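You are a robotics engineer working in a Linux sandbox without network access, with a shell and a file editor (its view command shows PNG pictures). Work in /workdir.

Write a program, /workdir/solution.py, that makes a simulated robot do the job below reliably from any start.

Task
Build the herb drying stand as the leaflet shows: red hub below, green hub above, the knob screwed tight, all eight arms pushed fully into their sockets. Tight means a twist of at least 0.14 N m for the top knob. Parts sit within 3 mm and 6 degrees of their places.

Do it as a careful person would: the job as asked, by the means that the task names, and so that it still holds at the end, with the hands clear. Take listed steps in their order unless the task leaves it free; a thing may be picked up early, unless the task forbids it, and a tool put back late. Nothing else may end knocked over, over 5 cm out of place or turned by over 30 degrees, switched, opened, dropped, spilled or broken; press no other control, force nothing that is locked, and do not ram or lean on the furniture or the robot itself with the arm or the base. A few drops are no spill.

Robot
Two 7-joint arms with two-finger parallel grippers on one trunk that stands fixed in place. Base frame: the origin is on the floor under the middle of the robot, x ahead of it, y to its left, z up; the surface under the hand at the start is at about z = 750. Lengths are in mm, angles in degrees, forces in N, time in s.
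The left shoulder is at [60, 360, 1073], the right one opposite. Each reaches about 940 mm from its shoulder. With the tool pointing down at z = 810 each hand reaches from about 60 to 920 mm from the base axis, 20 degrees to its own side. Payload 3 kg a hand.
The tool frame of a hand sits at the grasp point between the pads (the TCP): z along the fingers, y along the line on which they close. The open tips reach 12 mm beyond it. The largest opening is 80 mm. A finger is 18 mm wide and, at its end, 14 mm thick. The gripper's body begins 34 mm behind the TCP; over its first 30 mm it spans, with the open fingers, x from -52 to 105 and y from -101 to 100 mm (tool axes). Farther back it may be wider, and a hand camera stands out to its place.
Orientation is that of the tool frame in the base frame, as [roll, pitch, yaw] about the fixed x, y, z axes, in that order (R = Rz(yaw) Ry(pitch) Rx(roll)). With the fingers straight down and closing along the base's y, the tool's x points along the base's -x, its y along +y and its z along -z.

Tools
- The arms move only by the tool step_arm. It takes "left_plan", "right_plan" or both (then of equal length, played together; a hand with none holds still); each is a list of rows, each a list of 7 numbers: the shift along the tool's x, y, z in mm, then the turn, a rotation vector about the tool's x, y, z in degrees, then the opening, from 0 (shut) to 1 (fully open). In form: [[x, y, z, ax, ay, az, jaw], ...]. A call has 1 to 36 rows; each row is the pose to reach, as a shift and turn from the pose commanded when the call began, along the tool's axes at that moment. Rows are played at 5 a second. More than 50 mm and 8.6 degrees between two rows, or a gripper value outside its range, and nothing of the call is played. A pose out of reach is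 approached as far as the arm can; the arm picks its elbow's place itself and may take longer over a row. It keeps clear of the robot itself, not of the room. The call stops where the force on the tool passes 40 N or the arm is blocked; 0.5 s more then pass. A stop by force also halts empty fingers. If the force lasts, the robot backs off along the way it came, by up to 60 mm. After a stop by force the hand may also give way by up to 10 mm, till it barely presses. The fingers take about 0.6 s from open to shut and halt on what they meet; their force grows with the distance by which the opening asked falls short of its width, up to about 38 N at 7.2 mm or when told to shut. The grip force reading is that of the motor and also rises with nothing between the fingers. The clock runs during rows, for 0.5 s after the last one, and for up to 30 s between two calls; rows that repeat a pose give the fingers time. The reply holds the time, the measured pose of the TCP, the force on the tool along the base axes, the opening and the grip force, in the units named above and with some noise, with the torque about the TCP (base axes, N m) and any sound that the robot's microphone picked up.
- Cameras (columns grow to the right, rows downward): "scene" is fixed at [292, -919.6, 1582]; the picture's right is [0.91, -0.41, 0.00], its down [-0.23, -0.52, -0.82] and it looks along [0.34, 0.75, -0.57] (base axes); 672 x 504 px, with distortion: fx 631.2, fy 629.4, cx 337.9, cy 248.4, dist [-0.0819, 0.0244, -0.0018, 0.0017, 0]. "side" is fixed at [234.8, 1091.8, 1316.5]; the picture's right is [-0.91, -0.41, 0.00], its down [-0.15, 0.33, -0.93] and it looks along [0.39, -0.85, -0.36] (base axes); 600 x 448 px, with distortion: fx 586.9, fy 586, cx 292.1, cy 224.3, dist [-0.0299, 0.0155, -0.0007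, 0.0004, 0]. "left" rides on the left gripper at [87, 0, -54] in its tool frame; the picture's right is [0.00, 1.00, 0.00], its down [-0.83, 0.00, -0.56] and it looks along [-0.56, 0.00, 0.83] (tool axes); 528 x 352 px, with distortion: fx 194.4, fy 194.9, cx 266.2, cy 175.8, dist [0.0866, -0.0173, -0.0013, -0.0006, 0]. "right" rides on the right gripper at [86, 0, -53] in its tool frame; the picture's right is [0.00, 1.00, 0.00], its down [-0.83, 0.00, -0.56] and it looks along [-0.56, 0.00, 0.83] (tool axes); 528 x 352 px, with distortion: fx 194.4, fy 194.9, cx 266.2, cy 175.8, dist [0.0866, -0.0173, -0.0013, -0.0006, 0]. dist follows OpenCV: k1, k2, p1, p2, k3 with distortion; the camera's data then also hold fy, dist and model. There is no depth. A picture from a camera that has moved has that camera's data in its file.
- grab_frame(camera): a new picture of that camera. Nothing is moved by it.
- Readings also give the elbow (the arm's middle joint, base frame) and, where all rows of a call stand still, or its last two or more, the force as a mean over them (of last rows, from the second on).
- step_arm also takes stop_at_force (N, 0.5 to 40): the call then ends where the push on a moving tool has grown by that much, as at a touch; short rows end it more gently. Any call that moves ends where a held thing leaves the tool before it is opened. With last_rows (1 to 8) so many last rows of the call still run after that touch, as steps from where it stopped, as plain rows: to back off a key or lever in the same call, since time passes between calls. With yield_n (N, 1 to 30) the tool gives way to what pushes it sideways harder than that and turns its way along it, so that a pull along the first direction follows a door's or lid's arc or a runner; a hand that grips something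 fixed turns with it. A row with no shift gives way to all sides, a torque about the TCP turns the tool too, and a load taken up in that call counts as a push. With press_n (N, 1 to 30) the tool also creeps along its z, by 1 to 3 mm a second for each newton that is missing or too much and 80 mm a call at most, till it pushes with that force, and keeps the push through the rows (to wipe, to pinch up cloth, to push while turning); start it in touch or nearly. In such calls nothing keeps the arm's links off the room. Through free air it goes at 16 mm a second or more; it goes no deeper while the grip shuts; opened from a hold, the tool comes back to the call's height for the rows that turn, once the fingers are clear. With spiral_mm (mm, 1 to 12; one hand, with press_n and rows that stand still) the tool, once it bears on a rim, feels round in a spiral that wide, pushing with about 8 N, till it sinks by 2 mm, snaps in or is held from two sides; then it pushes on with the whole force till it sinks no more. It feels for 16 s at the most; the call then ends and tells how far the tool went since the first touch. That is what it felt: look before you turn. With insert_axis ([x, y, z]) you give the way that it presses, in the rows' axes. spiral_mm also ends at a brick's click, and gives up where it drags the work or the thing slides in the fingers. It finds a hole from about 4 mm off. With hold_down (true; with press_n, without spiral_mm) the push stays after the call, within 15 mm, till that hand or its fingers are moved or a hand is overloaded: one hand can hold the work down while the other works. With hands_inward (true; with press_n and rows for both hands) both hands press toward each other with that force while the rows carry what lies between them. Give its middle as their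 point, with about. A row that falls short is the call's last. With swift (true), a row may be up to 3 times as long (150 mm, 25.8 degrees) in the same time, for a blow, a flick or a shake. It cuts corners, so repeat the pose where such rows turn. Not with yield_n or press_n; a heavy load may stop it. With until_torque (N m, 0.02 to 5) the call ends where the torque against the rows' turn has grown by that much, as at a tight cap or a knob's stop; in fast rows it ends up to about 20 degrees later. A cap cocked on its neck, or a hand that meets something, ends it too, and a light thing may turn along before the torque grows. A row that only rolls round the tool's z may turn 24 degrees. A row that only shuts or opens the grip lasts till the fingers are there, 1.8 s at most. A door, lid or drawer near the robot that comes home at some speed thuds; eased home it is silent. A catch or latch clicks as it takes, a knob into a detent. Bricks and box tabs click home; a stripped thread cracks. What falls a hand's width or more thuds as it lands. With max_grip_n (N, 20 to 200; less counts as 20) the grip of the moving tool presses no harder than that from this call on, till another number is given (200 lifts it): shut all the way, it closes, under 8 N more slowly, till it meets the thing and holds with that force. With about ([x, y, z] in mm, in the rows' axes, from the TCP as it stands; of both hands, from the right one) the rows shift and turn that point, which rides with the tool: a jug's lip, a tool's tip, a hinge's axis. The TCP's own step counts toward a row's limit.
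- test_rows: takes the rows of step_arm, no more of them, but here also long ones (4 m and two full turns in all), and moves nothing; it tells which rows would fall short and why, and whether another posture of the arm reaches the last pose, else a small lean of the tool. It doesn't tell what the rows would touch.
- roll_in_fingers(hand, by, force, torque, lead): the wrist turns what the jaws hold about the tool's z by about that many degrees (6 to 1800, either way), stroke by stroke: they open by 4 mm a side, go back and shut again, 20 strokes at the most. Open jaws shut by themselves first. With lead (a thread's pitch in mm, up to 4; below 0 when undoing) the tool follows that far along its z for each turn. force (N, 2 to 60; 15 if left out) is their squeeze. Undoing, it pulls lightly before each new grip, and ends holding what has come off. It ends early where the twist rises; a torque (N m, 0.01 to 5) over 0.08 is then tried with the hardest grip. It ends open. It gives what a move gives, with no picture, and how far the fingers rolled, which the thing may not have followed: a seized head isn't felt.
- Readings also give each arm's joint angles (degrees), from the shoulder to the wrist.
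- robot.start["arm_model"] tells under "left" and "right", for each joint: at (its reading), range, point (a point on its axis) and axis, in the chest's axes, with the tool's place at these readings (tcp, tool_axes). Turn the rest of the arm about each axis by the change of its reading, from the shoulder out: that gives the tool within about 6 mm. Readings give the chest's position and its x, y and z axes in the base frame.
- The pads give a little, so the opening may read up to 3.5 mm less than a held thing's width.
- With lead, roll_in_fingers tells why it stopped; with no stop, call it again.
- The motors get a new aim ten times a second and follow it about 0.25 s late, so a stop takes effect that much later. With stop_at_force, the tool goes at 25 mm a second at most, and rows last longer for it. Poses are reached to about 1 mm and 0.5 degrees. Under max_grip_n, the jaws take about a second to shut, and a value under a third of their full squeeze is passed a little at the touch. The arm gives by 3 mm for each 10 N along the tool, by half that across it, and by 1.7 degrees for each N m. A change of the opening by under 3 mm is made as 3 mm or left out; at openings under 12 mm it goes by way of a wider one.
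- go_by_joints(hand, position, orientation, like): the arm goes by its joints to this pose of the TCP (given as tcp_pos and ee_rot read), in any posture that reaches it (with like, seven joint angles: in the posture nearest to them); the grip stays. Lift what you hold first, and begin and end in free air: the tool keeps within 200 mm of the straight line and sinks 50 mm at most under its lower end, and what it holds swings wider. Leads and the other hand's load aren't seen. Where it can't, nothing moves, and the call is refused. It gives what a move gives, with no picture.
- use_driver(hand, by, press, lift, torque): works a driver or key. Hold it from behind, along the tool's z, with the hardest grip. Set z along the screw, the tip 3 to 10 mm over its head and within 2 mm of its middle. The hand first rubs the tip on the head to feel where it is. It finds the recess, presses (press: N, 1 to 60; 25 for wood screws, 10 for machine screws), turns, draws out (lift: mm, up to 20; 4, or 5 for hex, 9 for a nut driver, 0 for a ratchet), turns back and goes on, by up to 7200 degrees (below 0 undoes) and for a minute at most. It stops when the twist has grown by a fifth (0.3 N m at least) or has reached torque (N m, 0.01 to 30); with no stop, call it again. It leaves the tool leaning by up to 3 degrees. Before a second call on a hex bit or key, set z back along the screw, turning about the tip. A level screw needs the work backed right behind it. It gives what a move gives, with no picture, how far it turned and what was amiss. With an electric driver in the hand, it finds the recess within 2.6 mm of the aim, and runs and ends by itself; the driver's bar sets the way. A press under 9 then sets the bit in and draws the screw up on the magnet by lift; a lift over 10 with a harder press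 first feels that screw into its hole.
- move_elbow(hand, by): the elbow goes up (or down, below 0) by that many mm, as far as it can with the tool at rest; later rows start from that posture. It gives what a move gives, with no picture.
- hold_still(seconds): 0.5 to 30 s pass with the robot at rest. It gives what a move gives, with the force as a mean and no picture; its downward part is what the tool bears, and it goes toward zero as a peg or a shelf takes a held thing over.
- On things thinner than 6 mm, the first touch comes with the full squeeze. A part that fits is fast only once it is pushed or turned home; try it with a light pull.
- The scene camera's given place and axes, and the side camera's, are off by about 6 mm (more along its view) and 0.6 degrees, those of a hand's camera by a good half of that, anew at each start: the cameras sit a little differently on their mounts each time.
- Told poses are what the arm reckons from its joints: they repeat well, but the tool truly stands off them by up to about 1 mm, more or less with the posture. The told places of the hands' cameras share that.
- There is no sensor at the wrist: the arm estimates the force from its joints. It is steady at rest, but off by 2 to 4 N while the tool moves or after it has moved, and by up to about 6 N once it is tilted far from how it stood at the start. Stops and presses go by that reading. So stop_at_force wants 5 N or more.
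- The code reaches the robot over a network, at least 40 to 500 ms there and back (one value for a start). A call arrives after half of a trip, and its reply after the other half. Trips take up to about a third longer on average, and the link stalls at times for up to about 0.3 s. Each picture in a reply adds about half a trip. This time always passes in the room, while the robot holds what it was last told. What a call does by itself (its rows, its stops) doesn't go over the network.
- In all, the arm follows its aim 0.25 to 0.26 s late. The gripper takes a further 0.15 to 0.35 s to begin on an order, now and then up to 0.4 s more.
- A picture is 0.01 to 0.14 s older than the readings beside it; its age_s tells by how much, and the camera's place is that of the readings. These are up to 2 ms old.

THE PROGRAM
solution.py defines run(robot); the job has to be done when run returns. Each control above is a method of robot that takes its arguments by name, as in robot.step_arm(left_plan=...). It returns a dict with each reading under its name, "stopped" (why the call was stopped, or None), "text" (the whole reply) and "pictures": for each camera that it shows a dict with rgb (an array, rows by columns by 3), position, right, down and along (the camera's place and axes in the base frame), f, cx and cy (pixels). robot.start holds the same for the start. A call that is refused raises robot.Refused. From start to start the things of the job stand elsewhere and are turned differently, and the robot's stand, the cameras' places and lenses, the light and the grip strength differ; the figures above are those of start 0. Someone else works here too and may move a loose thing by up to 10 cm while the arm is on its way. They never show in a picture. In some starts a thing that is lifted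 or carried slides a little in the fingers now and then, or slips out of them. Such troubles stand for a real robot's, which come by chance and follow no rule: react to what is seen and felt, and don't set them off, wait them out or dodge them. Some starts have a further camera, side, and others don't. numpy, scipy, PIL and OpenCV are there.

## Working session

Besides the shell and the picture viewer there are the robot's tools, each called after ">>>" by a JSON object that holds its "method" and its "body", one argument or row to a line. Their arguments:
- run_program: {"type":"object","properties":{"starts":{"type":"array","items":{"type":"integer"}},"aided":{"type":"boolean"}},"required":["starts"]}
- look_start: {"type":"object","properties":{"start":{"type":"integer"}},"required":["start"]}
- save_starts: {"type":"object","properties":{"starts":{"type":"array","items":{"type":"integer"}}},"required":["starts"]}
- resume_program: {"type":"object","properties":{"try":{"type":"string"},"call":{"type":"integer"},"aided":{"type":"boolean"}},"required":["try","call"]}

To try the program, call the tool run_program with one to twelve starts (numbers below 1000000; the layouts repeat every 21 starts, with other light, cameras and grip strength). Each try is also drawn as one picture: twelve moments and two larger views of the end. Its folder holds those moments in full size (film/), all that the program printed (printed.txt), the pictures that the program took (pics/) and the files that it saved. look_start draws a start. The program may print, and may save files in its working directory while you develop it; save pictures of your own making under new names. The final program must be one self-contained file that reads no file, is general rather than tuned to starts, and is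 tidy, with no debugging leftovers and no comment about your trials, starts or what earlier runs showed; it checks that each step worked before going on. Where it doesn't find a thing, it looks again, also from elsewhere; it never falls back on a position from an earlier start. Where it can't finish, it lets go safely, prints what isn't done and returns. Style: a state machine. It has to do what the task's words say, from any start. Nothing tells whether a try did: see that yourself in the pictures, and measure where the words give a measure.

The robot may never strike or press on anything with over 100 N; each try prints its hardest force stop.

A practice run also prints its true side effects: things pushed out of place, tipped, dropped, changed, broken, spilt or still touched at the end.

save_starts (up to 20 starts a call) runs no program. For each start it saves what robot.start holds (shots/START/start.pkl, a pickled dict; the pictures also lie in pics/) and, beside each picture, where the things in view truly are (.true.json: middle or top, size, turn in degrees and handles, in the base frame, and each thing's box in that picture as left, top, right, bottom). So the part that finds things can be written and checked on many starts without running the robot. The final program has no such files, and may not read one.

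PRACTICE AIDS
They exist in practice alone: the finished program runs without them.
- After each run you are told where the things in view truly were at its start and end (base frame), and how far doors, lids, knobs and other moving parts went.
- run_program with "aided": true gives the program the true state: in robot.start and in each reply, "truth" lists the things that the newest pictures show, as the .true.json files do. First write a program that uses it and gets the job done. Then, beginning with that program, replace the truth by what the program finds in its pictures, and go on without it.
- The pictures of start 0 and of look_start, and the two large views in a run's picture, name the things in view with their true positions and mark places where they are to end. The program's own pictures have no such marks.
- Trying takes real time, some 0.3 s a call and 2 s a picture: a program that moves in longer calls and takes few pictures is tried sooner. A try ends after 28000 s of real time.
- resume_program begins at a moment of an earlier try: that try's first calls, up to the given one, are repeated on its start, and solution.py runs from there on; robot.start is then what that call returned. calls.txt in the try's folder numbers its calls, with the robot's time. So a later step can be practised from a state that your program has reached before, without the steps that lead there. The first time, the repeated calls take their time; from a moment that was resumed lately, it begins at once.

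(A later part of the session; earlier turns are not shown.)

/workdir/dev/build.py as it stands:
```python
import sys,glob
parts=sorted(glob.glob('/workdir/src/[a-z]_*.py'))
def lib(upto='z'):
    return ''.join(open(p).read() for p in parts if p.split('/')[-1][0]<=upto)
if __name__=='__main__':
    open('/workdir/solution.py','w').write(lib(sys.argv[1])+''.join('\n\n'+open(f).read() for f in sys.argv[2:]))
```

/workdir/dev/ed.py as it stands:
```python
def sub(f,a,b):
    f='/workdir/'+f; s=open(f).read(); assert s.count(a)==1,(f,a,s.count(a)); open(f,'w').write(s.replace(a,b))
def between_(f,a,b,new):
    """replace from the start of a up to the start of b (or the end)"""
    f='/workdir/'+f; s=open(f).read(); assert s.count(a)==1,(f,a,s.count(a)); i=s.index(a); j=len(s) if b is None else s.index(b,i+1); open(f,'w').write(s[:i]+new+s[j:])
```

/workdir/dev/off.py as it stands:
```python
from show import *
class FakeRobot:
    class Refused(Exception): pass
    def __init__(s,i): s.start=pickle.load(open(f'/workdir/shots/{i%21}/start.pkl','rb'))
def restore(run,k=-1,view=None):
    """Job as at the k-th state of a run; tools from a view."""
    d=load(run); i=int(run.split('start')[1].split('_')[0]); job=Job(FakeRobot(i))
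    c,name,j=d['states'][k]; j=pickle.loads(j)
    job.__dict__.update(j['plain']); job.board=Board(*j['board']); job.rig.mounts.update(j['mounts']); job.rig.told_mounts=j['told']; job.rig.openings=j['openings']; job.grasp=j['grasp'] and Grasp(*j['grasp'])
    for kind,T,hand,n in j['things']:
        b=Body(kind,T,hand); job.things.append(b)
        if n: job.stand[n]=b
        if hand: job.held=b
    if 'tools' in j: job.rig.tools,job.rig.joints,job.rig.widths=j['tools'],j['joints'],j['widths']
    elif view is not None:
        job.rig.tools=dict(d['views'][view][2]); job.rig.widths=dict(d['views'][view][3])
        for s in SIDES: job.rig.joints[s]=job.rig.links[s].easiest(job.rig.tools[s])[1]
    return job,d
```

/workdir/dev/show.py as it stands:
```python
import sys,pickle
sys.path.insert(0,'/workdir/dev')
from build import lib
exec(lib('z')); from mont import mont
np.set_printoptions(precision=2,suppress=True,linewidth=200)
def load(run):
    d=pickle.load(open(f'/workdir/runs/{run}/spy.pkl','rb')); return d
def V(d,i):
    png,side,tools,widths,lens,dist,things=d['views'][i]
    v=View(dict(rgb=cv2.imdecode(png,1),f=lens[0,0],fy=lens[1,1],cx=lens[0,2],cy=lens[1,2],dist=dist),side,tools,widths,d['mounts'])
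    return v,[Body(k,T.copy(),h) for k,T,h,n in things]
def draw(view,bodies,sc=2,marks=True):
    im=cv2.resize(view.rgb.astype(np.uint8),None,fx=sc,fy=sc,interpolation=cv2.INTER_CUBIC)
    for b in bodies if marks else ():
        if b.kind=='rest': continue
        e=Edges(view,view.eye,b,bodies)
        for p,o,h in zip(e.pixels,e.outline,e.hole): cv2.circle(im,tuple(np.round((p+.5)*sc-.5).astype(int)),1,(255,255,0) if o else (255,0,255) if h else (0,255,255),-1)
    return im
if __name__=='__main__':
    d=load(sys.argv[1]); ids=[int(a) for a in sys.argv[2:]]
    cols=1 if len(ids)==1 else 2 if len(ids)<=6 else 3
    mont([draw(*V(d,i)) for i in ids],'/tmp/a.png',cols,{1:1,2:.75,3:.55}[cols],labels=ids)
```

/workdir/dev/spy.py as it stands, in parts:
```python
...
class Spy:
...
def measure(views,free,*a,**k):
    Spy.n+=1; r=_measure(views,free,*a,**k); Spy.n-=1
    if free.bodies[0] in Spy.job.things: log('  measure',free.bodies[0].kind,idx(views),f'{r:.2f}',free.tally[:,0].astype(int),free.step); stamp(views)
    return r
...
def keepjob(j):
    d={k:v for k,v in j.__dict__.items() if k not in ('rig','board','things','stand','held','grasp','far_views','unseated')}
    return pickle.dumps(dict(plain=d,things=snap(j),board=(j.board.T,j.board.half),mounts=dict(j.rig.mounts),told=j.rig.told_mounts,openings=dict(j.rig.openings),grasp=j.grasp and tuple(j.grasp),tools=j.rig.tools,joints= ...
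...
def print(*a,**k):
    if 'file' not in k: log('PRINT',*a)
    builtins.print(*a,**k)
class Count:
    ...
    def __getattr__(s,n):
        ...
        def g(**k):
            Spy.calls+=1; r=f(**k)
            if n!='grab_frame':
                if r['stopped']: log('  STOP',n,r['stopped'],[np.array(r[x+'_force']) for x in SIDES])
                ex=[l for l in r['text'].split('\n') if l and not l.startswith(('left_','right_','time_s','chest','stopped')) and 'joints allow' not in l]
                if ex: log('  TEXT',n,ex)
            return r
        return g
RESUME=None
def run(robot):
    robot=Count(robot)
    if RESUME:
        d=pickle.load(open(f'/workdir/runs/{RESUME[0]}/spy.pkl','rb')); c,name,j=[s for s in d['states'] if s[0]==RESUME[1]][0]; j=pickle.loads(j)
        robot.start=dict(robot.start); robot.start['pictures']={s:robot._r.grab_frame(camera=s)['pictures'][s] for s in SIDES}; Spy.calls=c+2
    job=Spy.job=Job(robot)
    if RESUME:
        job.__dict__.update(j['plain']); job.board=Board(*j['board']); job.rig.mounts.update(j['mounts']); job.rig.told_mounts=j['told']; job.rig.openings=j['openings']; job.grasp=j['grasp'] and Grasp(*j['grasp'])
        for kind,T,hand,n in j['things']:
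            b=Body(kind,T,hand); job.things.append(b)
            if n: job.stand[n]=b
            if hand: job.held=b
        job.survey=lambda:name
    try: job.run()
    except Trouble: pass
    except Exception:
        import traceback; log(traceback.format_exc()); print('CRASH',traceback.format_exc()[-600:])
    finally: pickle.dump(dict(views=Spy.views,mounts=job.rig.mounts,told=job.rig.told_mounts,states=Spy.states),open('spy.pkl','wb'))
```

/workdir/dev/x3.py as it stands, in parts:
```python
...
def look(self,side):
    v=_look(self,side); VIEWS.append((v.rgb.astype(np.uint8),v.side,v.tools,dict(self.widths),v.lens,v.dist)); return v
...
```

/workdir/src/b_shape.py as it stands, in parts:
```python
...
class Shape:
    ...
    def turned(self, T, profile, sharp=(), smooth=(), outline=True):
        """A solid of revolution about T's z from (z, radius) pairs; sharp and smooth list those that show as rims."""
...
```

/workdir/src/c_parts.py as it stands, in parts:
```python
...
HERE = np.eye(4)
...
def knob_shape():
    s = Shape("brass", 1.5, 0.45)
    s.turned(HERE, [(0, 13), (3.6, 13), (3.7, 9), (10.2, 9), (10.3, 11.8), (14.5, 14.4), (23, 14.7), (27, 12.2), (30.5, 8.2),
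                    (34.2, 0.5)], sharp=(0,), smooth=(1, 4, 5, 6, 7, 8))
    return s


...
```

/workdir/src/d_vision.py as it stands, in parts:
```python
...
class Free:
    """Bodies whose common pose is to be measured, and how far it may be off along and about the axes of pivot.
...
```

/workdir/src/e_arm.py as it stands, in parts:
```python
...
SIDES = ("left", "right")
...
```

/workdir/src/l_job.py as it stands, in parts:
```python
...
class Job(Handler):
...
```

```bash
cd /workdir && cat > /tmp/e.py <<'EOF'
import sys; sys.path.insert(0,'/workdir/dev')
from ed import *
sub('src/c_parts.py','''    s.turned(HERE, [(0, 13), (3.6, 13), (3.7, 9), (10.2, 9), (10.3, 11.8), (14.5, 14.4), (23, 14.7), (27, 12.2), (30.5, 8.2),
                    (34.2, 0.5)], sharp=(0,), smooth=(1, 4, 5, 6, 7, 8))''','''    collar = [(0, 13), (3.6, 13), (3.6, 9), (10.2, 9)]
    head = [(10.2, 11.8), (14.5, 14.4), (23, 14.7), (27, 12.2), (30.5, 8.2), (34.2, 0.5)]
    s.turned(HERE, collar + head, sharp=(0,), smooth=(1, 4, 5, 6, 7, 8))''')
between_('dev/spy.py','RESUME=None','    job=Spy.job=Job(robot)','''RESUME=[]
STOP_TROUBLES=1; STOP_TIME=3500
class Halt(Exception): pass
_recover=Job.recover
def recover_(self):
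    Spy.troubles=getattr(Spy,'troubles',0)+1
    if Spy.troubles>=STOP_TROUBLES: 
        Spy.states.append((Spy.calls,'recover',keepjob(self)))
        for s in SIDES: self.rig.look(s)
        raise Halt
    return _recover(self)
Job.recover=recover_
def run(robot):
    robot=Count(robot); resumed=robot.start['time_s']>1
    if resumed:
        opts=[]
        for run_,call in RESUME:
            c,name,j=[s for s in pickle.load(open(f'/workdir/runs/{run_}/spy.pkl','rb'))['states'] if s[0]==call][0]; j=pickle.loads(j)
            opts.append((sum(np.linalg.norm(j['tools'][s][:3,3]-robot.start[s+'_tcp_pos']) for s in SIDES),c,name,j))
        _,c,name,j=min(opts,key=first)
        robot.start=dict(robot.start); robot.start['pictures']={s:robot._r.grab_frame(camera=s)['pictures'][s] for s in SIDES}; Spy.calls=c+2
''')
sub('dev/spy.py','''    if RESUME:
        job.__dict__''','''    if resumed:
        job.__dict__''')
sub('dev/spy.py','except Trouble: pass','except (Trouble,Halt): pass')
sub('dev/spy.py','''            Spy.calls+=1; r=f(**k)
''','''            if Spy.job and Spy.job.rig.reply['time_s']>STOP_TIME: raise Halt
            Spy.calls+=1; r=f(**k)
''')
sub('dev/spy.py','RESUME=[]',"RESUME=[('023_start13',234)]")
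EOF
python3 /tmp/e.py && python3 dev/build.py z dev/spy.py && sed -n 230,238p runs/023_start13/calls.txt && cat > /tmp/t.py <<'EOF'
import sys; sys.path.insert(0,'/workdir/dev')
from off import *
d=load('023_start13')
v,b=V(d,83)
g=[x for x in b if x.kind=='green'][0]
f=Free([g],(2,2,.5,.7,.7,4),g.T,[x for x in b if x.kind in('knob','post','red','spacer','foot')])
print(measure([v],f,b),f.tally,f.step)
EOF
OMP_NUM_THREADS=1 python3 /tmp/t.py
```

```text
230 470.8 s grab_frame
231 471.0 s grab_frame
232 472.7 s step_arm
233 474.0 s step_arm
234 474.1 s grab_frame
235 478.4 s go_by_joints
236 479.5 s step_arm
237 481.3 s go_by_joints
238 482.6 s go_by_joints
0.9367361708222192 [[178.   166.74]] [ 0.74  0.31  0.25 -0.26  0.2  -0.1 ]
```

>>> {"method": "resume_program", "body": {
  "try": "023_start13",
  "call": 233
}}

```text
start 13: the program ran to its end; ended at 475 s after 2 calls; force stops 0; side effects: none; picture: runs/024_start13/film.png
truly, at the start (base frame, mm): herb stand post middle [850.0, 241.0, 782.0], turned 147.0 degrees; hub spacer middle [655.0, 40.0, 774.0], turned -90.0 degrees; drying arm middle [770.0, 245.0, 773.0], turned 0.0 degrees; drying arm middle [724.0, 245.0, 773.0], turned 0.0 degrees; drying arm middle [678.0, 245.0, 773.0], turned 0.0 degrees; drying arm middle [632.0, 245.0, 773.0], turned 0.0 degrees; red hub middle [635.0, -114.0, 772.0], turned 85.0 degrees; drying arm middle [770.0, -245.0, 773.0], turned 0.0 degrees; drying arm middle [724.0, -245.0, 773.0], turned 0.0 degrees; drying arm middle [678.0, -245.0, 773.0], turned 0.0 degrees; drying arm middle [632.0, -245.0, 773.0], turned 0.0 degrees; green hub middle [752.0, -367.0, 772.0], turned 161.0 degrees; top knob middle [719.0, -149.0, 775.0], turned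 85.0 degrees; herb stand work board middle [740.0, 0.0, 765.0], turned -90.0 degrees; herb stand foot middle [790.0, 0.0, 773.0], turned -90.0 degrees
truly, at the end (base frame, mm): herb stand post middle [755.0, -12.0, 876.0], turned -76.0 degrees; hub spacer middle [754.0, -11.0, 933.0], turned -90.0 degrees; drying arm middle [770.0, 245.0, 773.0], turned 0.0 degrees; drying arm middle [724.0, 245.0, 773.0], turned 0.0 degrees; drying arm middle [678.0, 245.0, 773.0], turned 0.0 degrees; drying arm middle [632.0, 245.0, 773.0], turned 0.0 degrees; red hub middle [755.0, -11.0, 905.0], turned 105.0 degrees; drying arm middle [770.0, -245.0, 773.0], turned 0.0 degrees; drying arm middle [724.0, -245.0, 773.0], turned 0.0 degrees; drying arm middle [678.0, -245.0, 773.0], turned 0.0 degrees; drying arm middle [632.0, -245.0, 773.0], turned 0.0 degrees; green hub middle [755.0, -12.0, 961.0], turned 104.0 degrees; top knob middle [755.0, -12.0, 997.0], turned 77.0 degrees; herb stand foot middle [754.0, -12.0, 773.0], turned -76.0 degrees; herb stand work board middle [740.0, 0.0, 765.0], turned -90.0 degrees; herb stand leaflet middle [1092.0, 49.0, 883.0], turned -101.0 degrees
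truly, parts that move: kitchen scale tare button slides from 0 (shut) to 2 (open) mm: -0 at the start, -0 to -0 on the way, -0 at the end
CRASH py", line 2069, in keepjob
    return pickle.dumps(dict(plain=d,things=snap(j),board=(j.board.T,j.board.half),mounts=dict(j.rig.mounts),told=j.rig.told_mounts,openings=dict(j.rig.openings),grasp=j.grasp and tuple(j.grasp),tools=j.rig.tools,joints=j.rig.joints,widths=j.rig.widths))
           ~~~~~~~~~~~~^^^^^^^^^^^^^^^^^^^^^^^^^^^^^^^^^^^^^^^^^^^^^^^^^^^^^^^^^^^^^^^^^^^^^^^^^^^^^^^^^^^^^^^^^^^^^^^^^^^^^^^^^^^^^^^^^^^^^^^^^^^^^^^^^^^^^^^^^^^^^^^^^^^^^^^^^^^^^^^^^^^^^^^^^^^^^^^^^^^^^^^^^^^^^^^^^^^^^^^^^^^^^^^^^^^^^^^^^^^^^^^^^^^^^^^
AttributeError: Can't get local object 'run.<locals>.<lambda>'
```

```bash
cd /workdir && python3 - <<'EOF'
import sys; sys.path.insert(0,'/workdir/dev')
from ed import *
sub('dev/spy.py',"'far_views','unseated')","'far_views','unseated','survey')")
EOF
python3 dev/build.py z dev/spy.py
```

```text
(no output)
```

>>> {"method": "resume_program", "body": {
  "try": "023_start13",
  "call": 233
}}

```text
start 13: the program ran to its end; ended at 878 s after 132 calls; force stops 0; side effects: ht arm3 is still touched; picture: runs/025_start13/film.png
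truly, at the start (base frame, mm): herb stand post middle [850.0, 241.0, 782.0], turned 147.0 degrees; hub spacer middle [655.0, 40.0, 774.0], turned -90.0 degrees; drying arm middle [770.0, 245.0, 773.0], turned 0.0 degrees; drying arm middle [724.0, 245.0, 773.0], turned 0.0 degrees; drying arm middle [678.0, 245.0, 773.0], turned 0.0 degrees; drying arm middle [632.0, 245.0, 773.0], turned 0.0 degrees; red hub middle [635.0, -114.0, 772.0], turned 85.0 degrees; drying arm middle [770.0, -245.0, 773.0], turned 0.0 degrees; drying arm middle [724.0, -245.0, 773.0], turned 0.0 degrees; drying arm middle [678.0, -245.0, 773.0], turned 0.0 degrees; drying arm middle [632.0, -245.0, 773.0], turned 0.0 degrees; green hub middle [752.0, -367.0, 772.0], turned 161.0 degrees; top knob middle [719.0, -149.0, 775.0], turned 85.0 degrees; herb stand work board middle [740.0, 0.0, 765.0], turned -90.0 degrees; herb stand foot middle [790.0, 0.0, 773.0], turned -90.0 degrees
truly, at the end (base frame, mm): herb stand post middle [752.0, -8.0, 876.0], turned -76.0 degrees; hub spacer middle [751.0, -5.0, 933.0], turned -90.0 degrees; drying arm middle [731.0, 75.0, 914.0], turned 34.0 degrees; drying arm middle [671.0, -27.0, 917.0], turned -79.0 degrees; drying arm middle [777.0, -104.0, 926.0], turned 6.0 degrees; drying arm middle [632.0, 245.0, 773.0], turned 0.0 degrees; red hub middle [752.0, -6.0, 905.0], turned 104.0 degrees; drying arm middle [770.0, -245.0, 773.0], turned 0.0 degrees; drying arm middle [724.0, -245.0, 773.0], turned 0.0 degrees; drying arm middle [678.0, -245.0, 773.0], turned 0.0 degrees; drying arm middle [632.0, -245.0, 773.0], turned 0.0 degrees; green hub middle [750.0, -4.0, 961.0], turned 104.0 degrees; top knob middle [750.0, -3.0, 991.0], turned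 -146.0 degrees; herb stand foot middle [754.0, -12.0, 773.0], turned -76.0 degrees; herb stand work board middle [740.0, 0.0, 765.0], turned -90.0 degrees; herb stand leaflet middle [1092.0, 49.0, 883.0], turned -101.0 degrees
knob: tight
red arm 1: in place
red arm 2: in place
put_in: the red arm 3 stays 6.9 mm short: no force felt
```

```bash
cd /workdir && cat runs/025_start13/log.txt | cut -c1-250
```

```text
[   1| 474.0|c236|v-1] == tighten red arm 1
[   5| 482.3|c241|v0]   measure green [0] 0.93 [177] [ 1.25  0.05  0.11 -0.03  0.13 -0.25]
[   5| 482.3|c241|v0]   measure knob [0] 0.94 [112] [-0.01  0.2   0.35  0.17 -0.05  0.  ]
[  37| 485.1|c243|v0]   TEXT roll_in_fingers ['fingers rolled: 720.0', 'strokes: 6']
[  38| 535.9|c244|v1]   measure green [1] 0.90 [181] [-0.81 -0.57  0.19 -0.41  0.52 -1.82]
[  38| 535.9|c244|v1]   measure knob [1] 0.97 [121] [-0.25 -0.06 -1.73 -0.04 -0.04  0.  ]
[  72| 537.7|c246|v1]   TEXT roll_in_fingers ['fingers rolled: 720.0', 'strokes: 6']
[  73| 587.4|c247|v2]   measure green [2] 0.96 [170] [ 0.02 -0.37  0.01 -0.06  0.12  0.02]
[  73| 587.4|c247|v2]   measure knob [2] 0.93 [123] [-0.1  -0.02 -2.12  0.03 -0.1   0.  ]
[ 115| 589.1|c249|v2]   TEXT roll_in_fingers ['fingers rolled: 720.0', 'strokes: 6']
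[ 116| 638.7|c250|v3]   measure green [3] 0.93 [167] [-0.39  0.12 -0.   -0.02 -0.06  0.25]
[ 116| 638.7|c250|v3]   measure knob [3] 0.86 [119] [-0.02  0.04 -2.05  0.09 -0.08  0.  ]
[ 139| 640.5|c252|v3]   STOP roll_in_fingers the twist at the wrist rose to the torque asked for [array([ 0.5, -1.1, -0.1]), array([-1.1,  0.6, -0.2])]
[ 139| 640.5|c252|v3]   TEXT roll_in_fingers ['fingers rolled: 215.0', 'strokes: 4']
[ 139| 666.5|c253|v4]   measure green [4] 0.95 [165] [ 0.25  0.04 -0.01  0.01 -0.18  1.61]
[ 140| 666.5|c253|v4]   measure knob [4] 0.88 [94] [ 0.07  0.06 -1.97  0.06  0.05  0.  ]
[ 148| 668.5|c255|v4]   STOP roll_in_fingers the twist at the wrist rose to the torque asked for [array([ 0.2, -0.8,  0.5]), array([ 0. ,  0.4, -0.2])]
[ 148| 668.5|c255|v4]   TEXT roll_in_fingers ['fingers rolled: 2.0', 'strokes: 2']
[ 148| 680.3|c256|v5]   measure green [5] 0.89 [169] [ 0.02  0.46 -0.    0.19  0.09 -0.75]
[ 149| 680.3|c256|v5]   measure knob [5] 0.83 [120] [-0.04 -0.03  1.49  0.02 -0.11  0.  ]
[ 149| 682.2|c257|v5] PRINT knob: tight
[ 149| 682.2|c257|v5] == fetch red arm 1
[ 152| 682.2|c257|v5]   plan arm [769.86 245.94 773.13] left c0.5 w11.1 lean80 z81 tilt10/14 gc0.0
[ 159| 690.3|c259|v5]   vantage left n6 far130 rise64 head64 lean5 3.6s
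[ 162| 697.5|c262|v6]   measure arm [6] 0.95 [99] [0.44 0.13 0.1  0.   0.09 0.06]
[ 163| 697.5|c262|v6]   located arm [769.99 245.49 773.1 ] [ 0. -1. -0.]
[ 167| 697.5|c262|v6]   plan arm [769.99 245.49 773.1 ] left c0.5 w11.1 lean80 z81 tilt10/14 gc0.0
[ 170| 705.6|c265|v7]   measure arm [6, 7] 0.97 [105 111] [ 1.38  0.38 -0.31 -0.07  0.92  0.  ]
[ 172| 710.8|c268|v7]   took 11.1 22.2
[ 174| 713.5|c270|v8]   measure arm [8] 0.98 [74] [-1.44  0.    0.13 -0.04 -1.81 -0.21]
[ 174| 713.5|c270|v8] == put_in red arm 1
[ 176| 715.9|c272|v9]   measure arm [9] 0.91 [73] [ 0.68  0.11  0.02 -0.01  1.35  0.12]
[ 176| 715.9|c272|v9]   fit [9] red [0.0] [0] [0. 0. 0. 0. 0. 0.] arm [0.83] [76] [-0.   -0.01 -0.31  0.02 -0.4   0.08]
[ 176| 715.9|c272|v9]   gauge doubt 3.354
[ 177| 717.9|c274|v10]   fit [10] red [0.45] [12] [-0.41 -1.1   0.14  0.08 -0.01  0.17] arm [0.9] [74] [ 0.17  0.   -0.01 -0.02  0.26 -0.13]
[ 177| 717.9|c274|v10]   gauge doubt 2.084
[ 181| 719.9|c275|v10]   vantage right n6 far235 rise-11 head169 lean72 2.4s
[ 187| 728.6|c279|v11]   fit [10, 11] red [0.6, 0.86] [ 13 175] [-0.77 -0.32 -0.27 -0.97  0.22 -0.51] arm [0.91, 0.95] [72 97] [-0.47  0.02  1.57 -0.   -0.15  0.  ]
[ 187| 728.6|c279|v11]   gauge doubt 0.356
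[ 189| 728.6|c279|v11]   vantage right n6 far241 rise40 head-129 lean47 2.3s
[ 193| 736.2|c282|v12]   fit [10, 11, 12] red [0.56, 0.84, 0.95] [ 13 172 171] [ 0.61  0.03 -0.08 -0.37 -0.55  0.49] arm [0.92, 0.96, 0.9] [71 97 65] [ 0.04 -0.11  0.09  0.04 -0.06  0.  ]
[ 193| 736.2|c282|v12]   gauge doubt 0.294
[ 195| 738.0|c285|v14]   fit [11, 13, 14] red [0.84, 0.94, 0.75] [174 171  18] [-0.03  0.03 -0.09 -0.17 -0.14  0.05] arm [0.96, 0.93, 0.88] [97 59 72] [-0.   -0.01 -0.1  -0.01 -0.02 -0.06]
[ 195| 738.0|c285|v14]   gauge doubt 0.276
[ 198| 740.5|c288|v16]   fit [15, 16] red [0.77, 0.96] [ 19 171] [ 0.14  0.15  0.39  0.39 -0.07 -0.08] arm [0.95, 0.96] [68 41] [ 0.25 -0.1  -0.94  0.01  0.22 -0.12]
[ 198| 740.5|c288|v16]   height 11.2 F [ 0.1  0.7 -0.1]
[ 201| 743.1|c291|v18]   fit [17, 18] red [0.56, 0.94] [ 26 169] [-0.99  0.16  0.35  0.41 -0.46 -0.34] arm [0.87, 1.0] [57 30] [ 0.28 -0.07 -0.66  0.03  0.73  0.  ]
[ 201| 743.1|c291|v18]   height -0.3 F [0.3 0.7 0.7]
[ 204| 746.6|c294|v19]   measure red [19] 0.95 [171] [-0.06  0.16  0.08  0.4  -0.21 -0.16]
[ 204| 746.6|c294|v19]   measure arm [19] 0.99 [57] [-0.06 -0.02  0.    1.79 -1.24 -0.  ]
[ 204| 746.6|c294|v19] PRINT red arm 1: in place
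[ 204| 746.6|c294|v19] == fetch red arm 2
[ 208| 746.6|c294|v19]   plan arm [723.06 245.77 772.47] left c0.8 w11.1 lean90 z65 tilt0/76 gc0.0
[ 215| 757.9|c298|v19]   vantage left n6 far139 rise66 head94 lean2 3.4s
[ 219| 765.7|c302|v20]   measure arm [20] 0.96 [115] [1.1  1.31 0.37 0.   0.05 0.2 ]
[ 220| 765.7|c302|v20]   located arm [724.4  244.64 773.37] [ 0. -1. -0.]
[ 224| 765.7|c302|v20]   plan arm [724.4  244.64 773.37] left c0.8 w11.1 lean90 z65 tilt0/76 gc0.0
[ 228| 776.3|c306|v21]   measure arm [20, 21] 0.94 [114 111] [ 1.31 -0.14  0.21  0.04  0.79 -0.  ]
[ 230| 781.2|c309|v21]   took 10.8 21.9
[ 232| 783.9|c311|v22]   measure arm [22] 0.93 [79] [ 1.42 -0.    0.7  -0.    1.05 -0.19]
[ 232| 783.9|c311|v22] == put_in red arm 2
[ 235| 789.1|c314|v23]   measure arm [23] 0.84 [76] [-1.69 -0.14  0.45  0.04 -3.04  0.15]
[ 235| 789.1|c314|v23]   fit [23] red [0.25] [5] [ 2.06 -0.72 -0.14 -0.01 -0.08  0.16] arm [0.83] [76] [ 0.06 -0.08 -0.11  0.03 -0.06 -0.01]
[ 235| 789.1|c314|v23]   gauge doubt 2.537
[ 237| 791.3|c316|v24]   fit [24] red [0.35] [7] [-0.44 -0.28  0.25  0.02  0.24  0.37] arm [0.84] [77] [ 0.01  0.06 -0.18 -0.02  0.34 -0.02]
[ 237| 791.3|c316|v24]   gauge doubt 2.373
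[ 240| 791.3|c316|v24]   vantage right n6 far136 rise70 head-69 lean41 3.0s
[ 244| 799.0|c318|v25]   fit [24, 25] red [0.4, 0.94] [  8 157] [-1.25 -0.19 -0.23 -0.75 -0.76 -0.38] arm [0.87, 1.0] [77 97] [ 0.26  0.08  1.58 -0.03  0.71 -0.01]
[ 244| 799.0|c318|v25]   gauge doubt 0.485
[ 247| 799.0|c318|v25]   vantage right n6 far154 rise-1 head-87 lean72 2.4s
[ 252| 807.7|c321|v26]   fit [24, 25, 26] red [0.4, 0.93, 0.87] [  8 155 165] [-0.09  0.02 -0.18  0.09  0.39 -0.06] arm [0.86, 1.0, 0.9] [ 77  97 100] [ 0.11  0.05  0.12 -0.02 -0.01  0.  ]
[ 252| 807.7|c321|v26]   gauge doubt 0.189
[ 254| 809.6|c324|v28]   fit [25, 27, 28] red [0.94, 0.87, 0.08] [156 145   4] [-0.28  0.09 -0.09  0.19 -0.07 -0.02] arm [0.99, 0.93, 0.83] [ 97 100  77] [-0.12  0.02  0.17 -0.01  0.04  0.  ]
[ 254| 809.6|c324|v28]   gauge doubt 0.179
[ 257| 811.8|c327|v30]   fit [29, 30] red [0.08, 0.78] [  4 105] [ 3.29 -1.9  -0.47  0.11  0.6   1.31] arm [0.82, 0.93] [75 88] [-0.09 -0.18 -0.09  0.08 -0.09  0.02]
[ 257| 811.8|c327|v30]   height 12.9 F [ 3.6 -1.9  2.2]
[ 261| 814.5|c330|v32]   fit [31, 32] red [0.22, 0.84] [ 21 118] [ 2.24 -1.83 -0.02  1.03  0.93  1.54] arm [0.81, 0.97] [64 78] [-0.06  0.01 -0.14 -0.   -0.21  0.03]
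[ 261| 814.5|c330|v32]   height 0.0 F [ 2.1 -2.6  3.2]
[ 263| 818.0|c333|v33]   measure red [33] 0.77 [152] [ 1.16 -0.6  -0.35  0.04  0.59  1.36]
[ 264| 818.0|c333|v33]   measure arm [33] 0.92 [96] [-0.06  0.01  0.41 -3.01 -0.59  0.  ]
[ 264| 818.0|c333|v33] PRINT red arm 2: in place
[ 264| 818.0|c333|v33] == fetch red arm 3
[ 267| 818.0|c333|v33]   plan arm [676.99 245.66 772.72] left c1.1 w11.1 lean90 z80 tilt0/61 gc0.0
[ 272| 826.2|c335|v33]   vantage left n6 far132 rise63 head132 lean30 3.1s
[ 275| 832.7|c338|v34]   measure arm [34] 0.97 [107] [-0.4   1.21  0.41  0.    0.26 -0.23]
[ 277| 832.7|c338|v34]   located arm [678.22 246.07 773.4 ] [-0. -1. -0.]
[ 281| 832.7|c338|v34]   plan arm [678.22 246.07 773.4 ] left c1.1 w11.1 lean90 z80 tilt0/61 gc0.0
[ 285| 842.3|c341|v35]   measure arm [34, 35] 0.94 [111 111] [ 1.12 -0.03 -0.51  0.23  0.72 -0.  ]
[ 288| 847.3|c344|v35]   took 10.8 21.8
[ 291| 850.0|c346|v36]   measure arm [36] 1.00 [66] [-0.54  0.07  0.31 -0.02  0.07 -0.08]
[ 291| 850.0|c346|v36] == put_in red arm 3
[ 297| 858.6|c351|v37]   measure arm [37] 0.95 [64] [-0.85 -0.13  0.92  0.03 -0.91 -0.  ]
[ 297| 858.6|c351|v37]   fit [37] red [0.0] [0] [0. 0. 0. 0. 0. 0.] arm [0.95] [62] [-0.3  -0.04  0.4   0.01 -0.3  -0.01]
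[ 297| 858.6|c351|v37]   gauge doubt 3.204
[ 299| 860.6|c353|v38]   fit [38] red [0.17] [4] [ 0.98  0.46  0.28 -0.24  0.01  0.55] arm [0.88] [61] [ 0.2   0.03  0.44 -0.01 -0.59 -0.06]
[ 299| 860.6|c353|v38]   gauge doubt 2.959
[ 302| 860.6|c353|v38]   vantage right n6 far259 rise68 head-47 lean1 2.3s
[ 307| 867.9|c356|v39]   fit [38, 39] red [0.16, 0.94] [  4 113] [-0.37  1.07 -0.14  0.41 -0.23 -1.02] arm [0.85, 0.91] [66 93] [ 0.93  0.08  0.26 -0.03  0.83  0.01]
[ 307| 867.9|c356|v39]   gauge doubt 0.807
[ 309| 867.9|c356|v39]   vantage right n6 far238 rise65 head-51 lean14 2.4s
[ 312| 872.0|c358|v40]   fit [38, 39, 40] red [0.2, 0.94, 0.93] [  4 114 111] [-0.15  0.11 -0.11  0.15 -0.36 -0.09] arm [0.84, 0.91, 0.93] [65 93 88] [ 0.47  0.04 -0.08 -0.02  0.03  0.01]
[ 312| 872.0|c358|v40]   gauge doubt 0.683
[ 314| 873.8|c361|v42]   fit [39, 41, 42] red [0.95, 0.94, 0.32] [115 109   7] [-0.31 -0.16  0.1   0.08  0.17  0.  ] arm [0.92, 0.98, 0.85] [93 86 65] [ 0.36  0.08  0.24 -0.03 -0.03  0.01]
[ 314| 873.8|c361|v42]   gauge doubt 0.649
[ 317| 876.3|c364|v44]   fit [43, 44] red [0.25, 0.88] [  6 101] [ 5.8   1.1   0.91 -0.96  0.03  0.5 ] arm [0.83, 0.99] [65 85] [ 0.26  0.07 -0.18 -0.04 -0.44  0.47]
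[ 317| 876.3|c364|v44]   height 18.2 F [ 3.  -4.9  3.7]
[ 317| 876.3|c364|v44] PRINT put_in: the red arm 3 stays 6.9 mm short: no force felt
```

View /workdir/runs/025_start13/film.png

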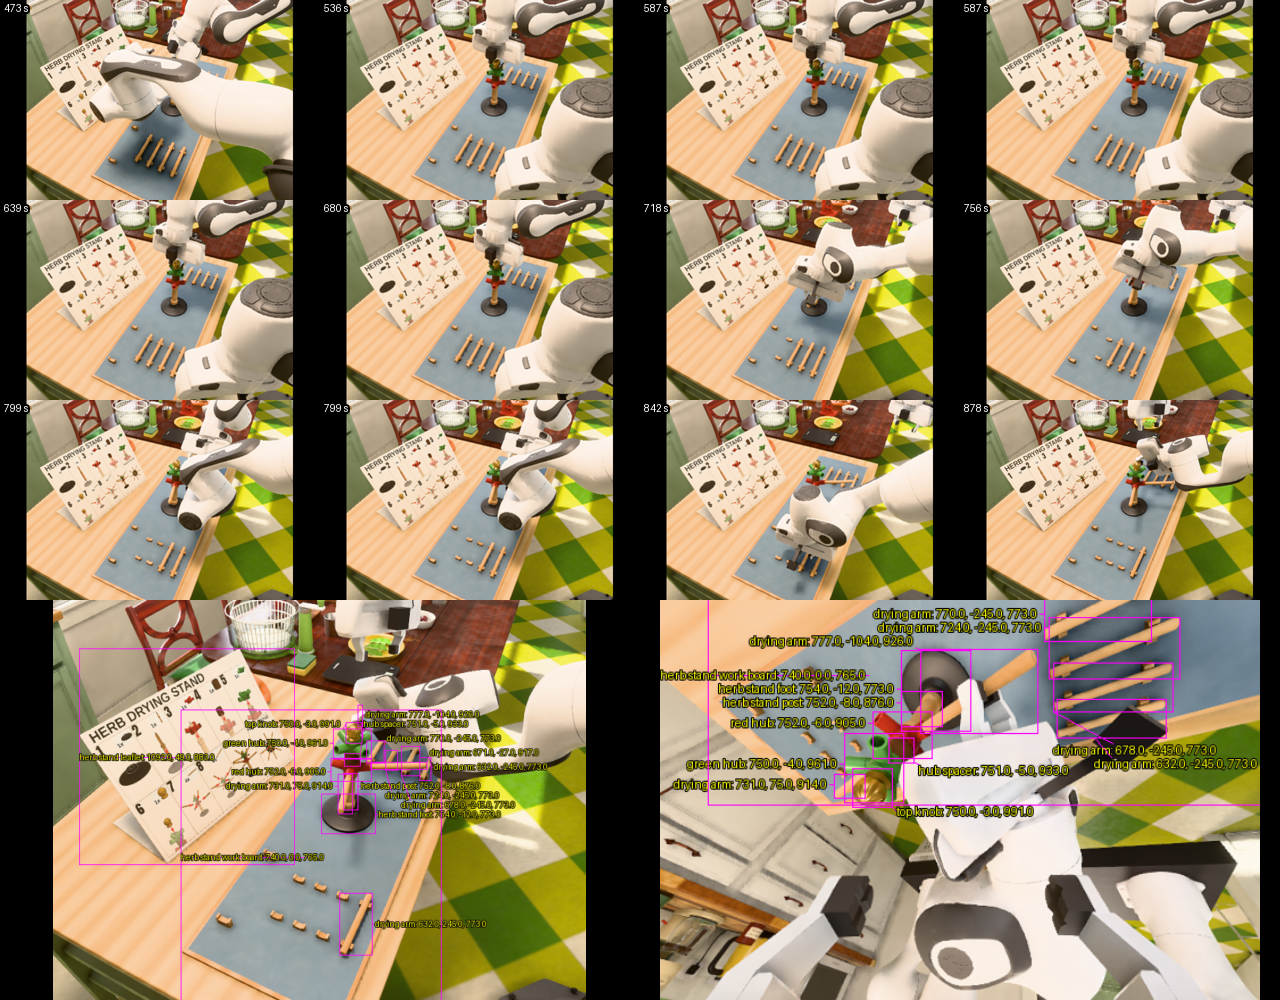

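```bash
cd /workdir && python3 dev/show.py 025_start13 10 11 12 24 25 26 38 40 44
```

```text
(no output)
```

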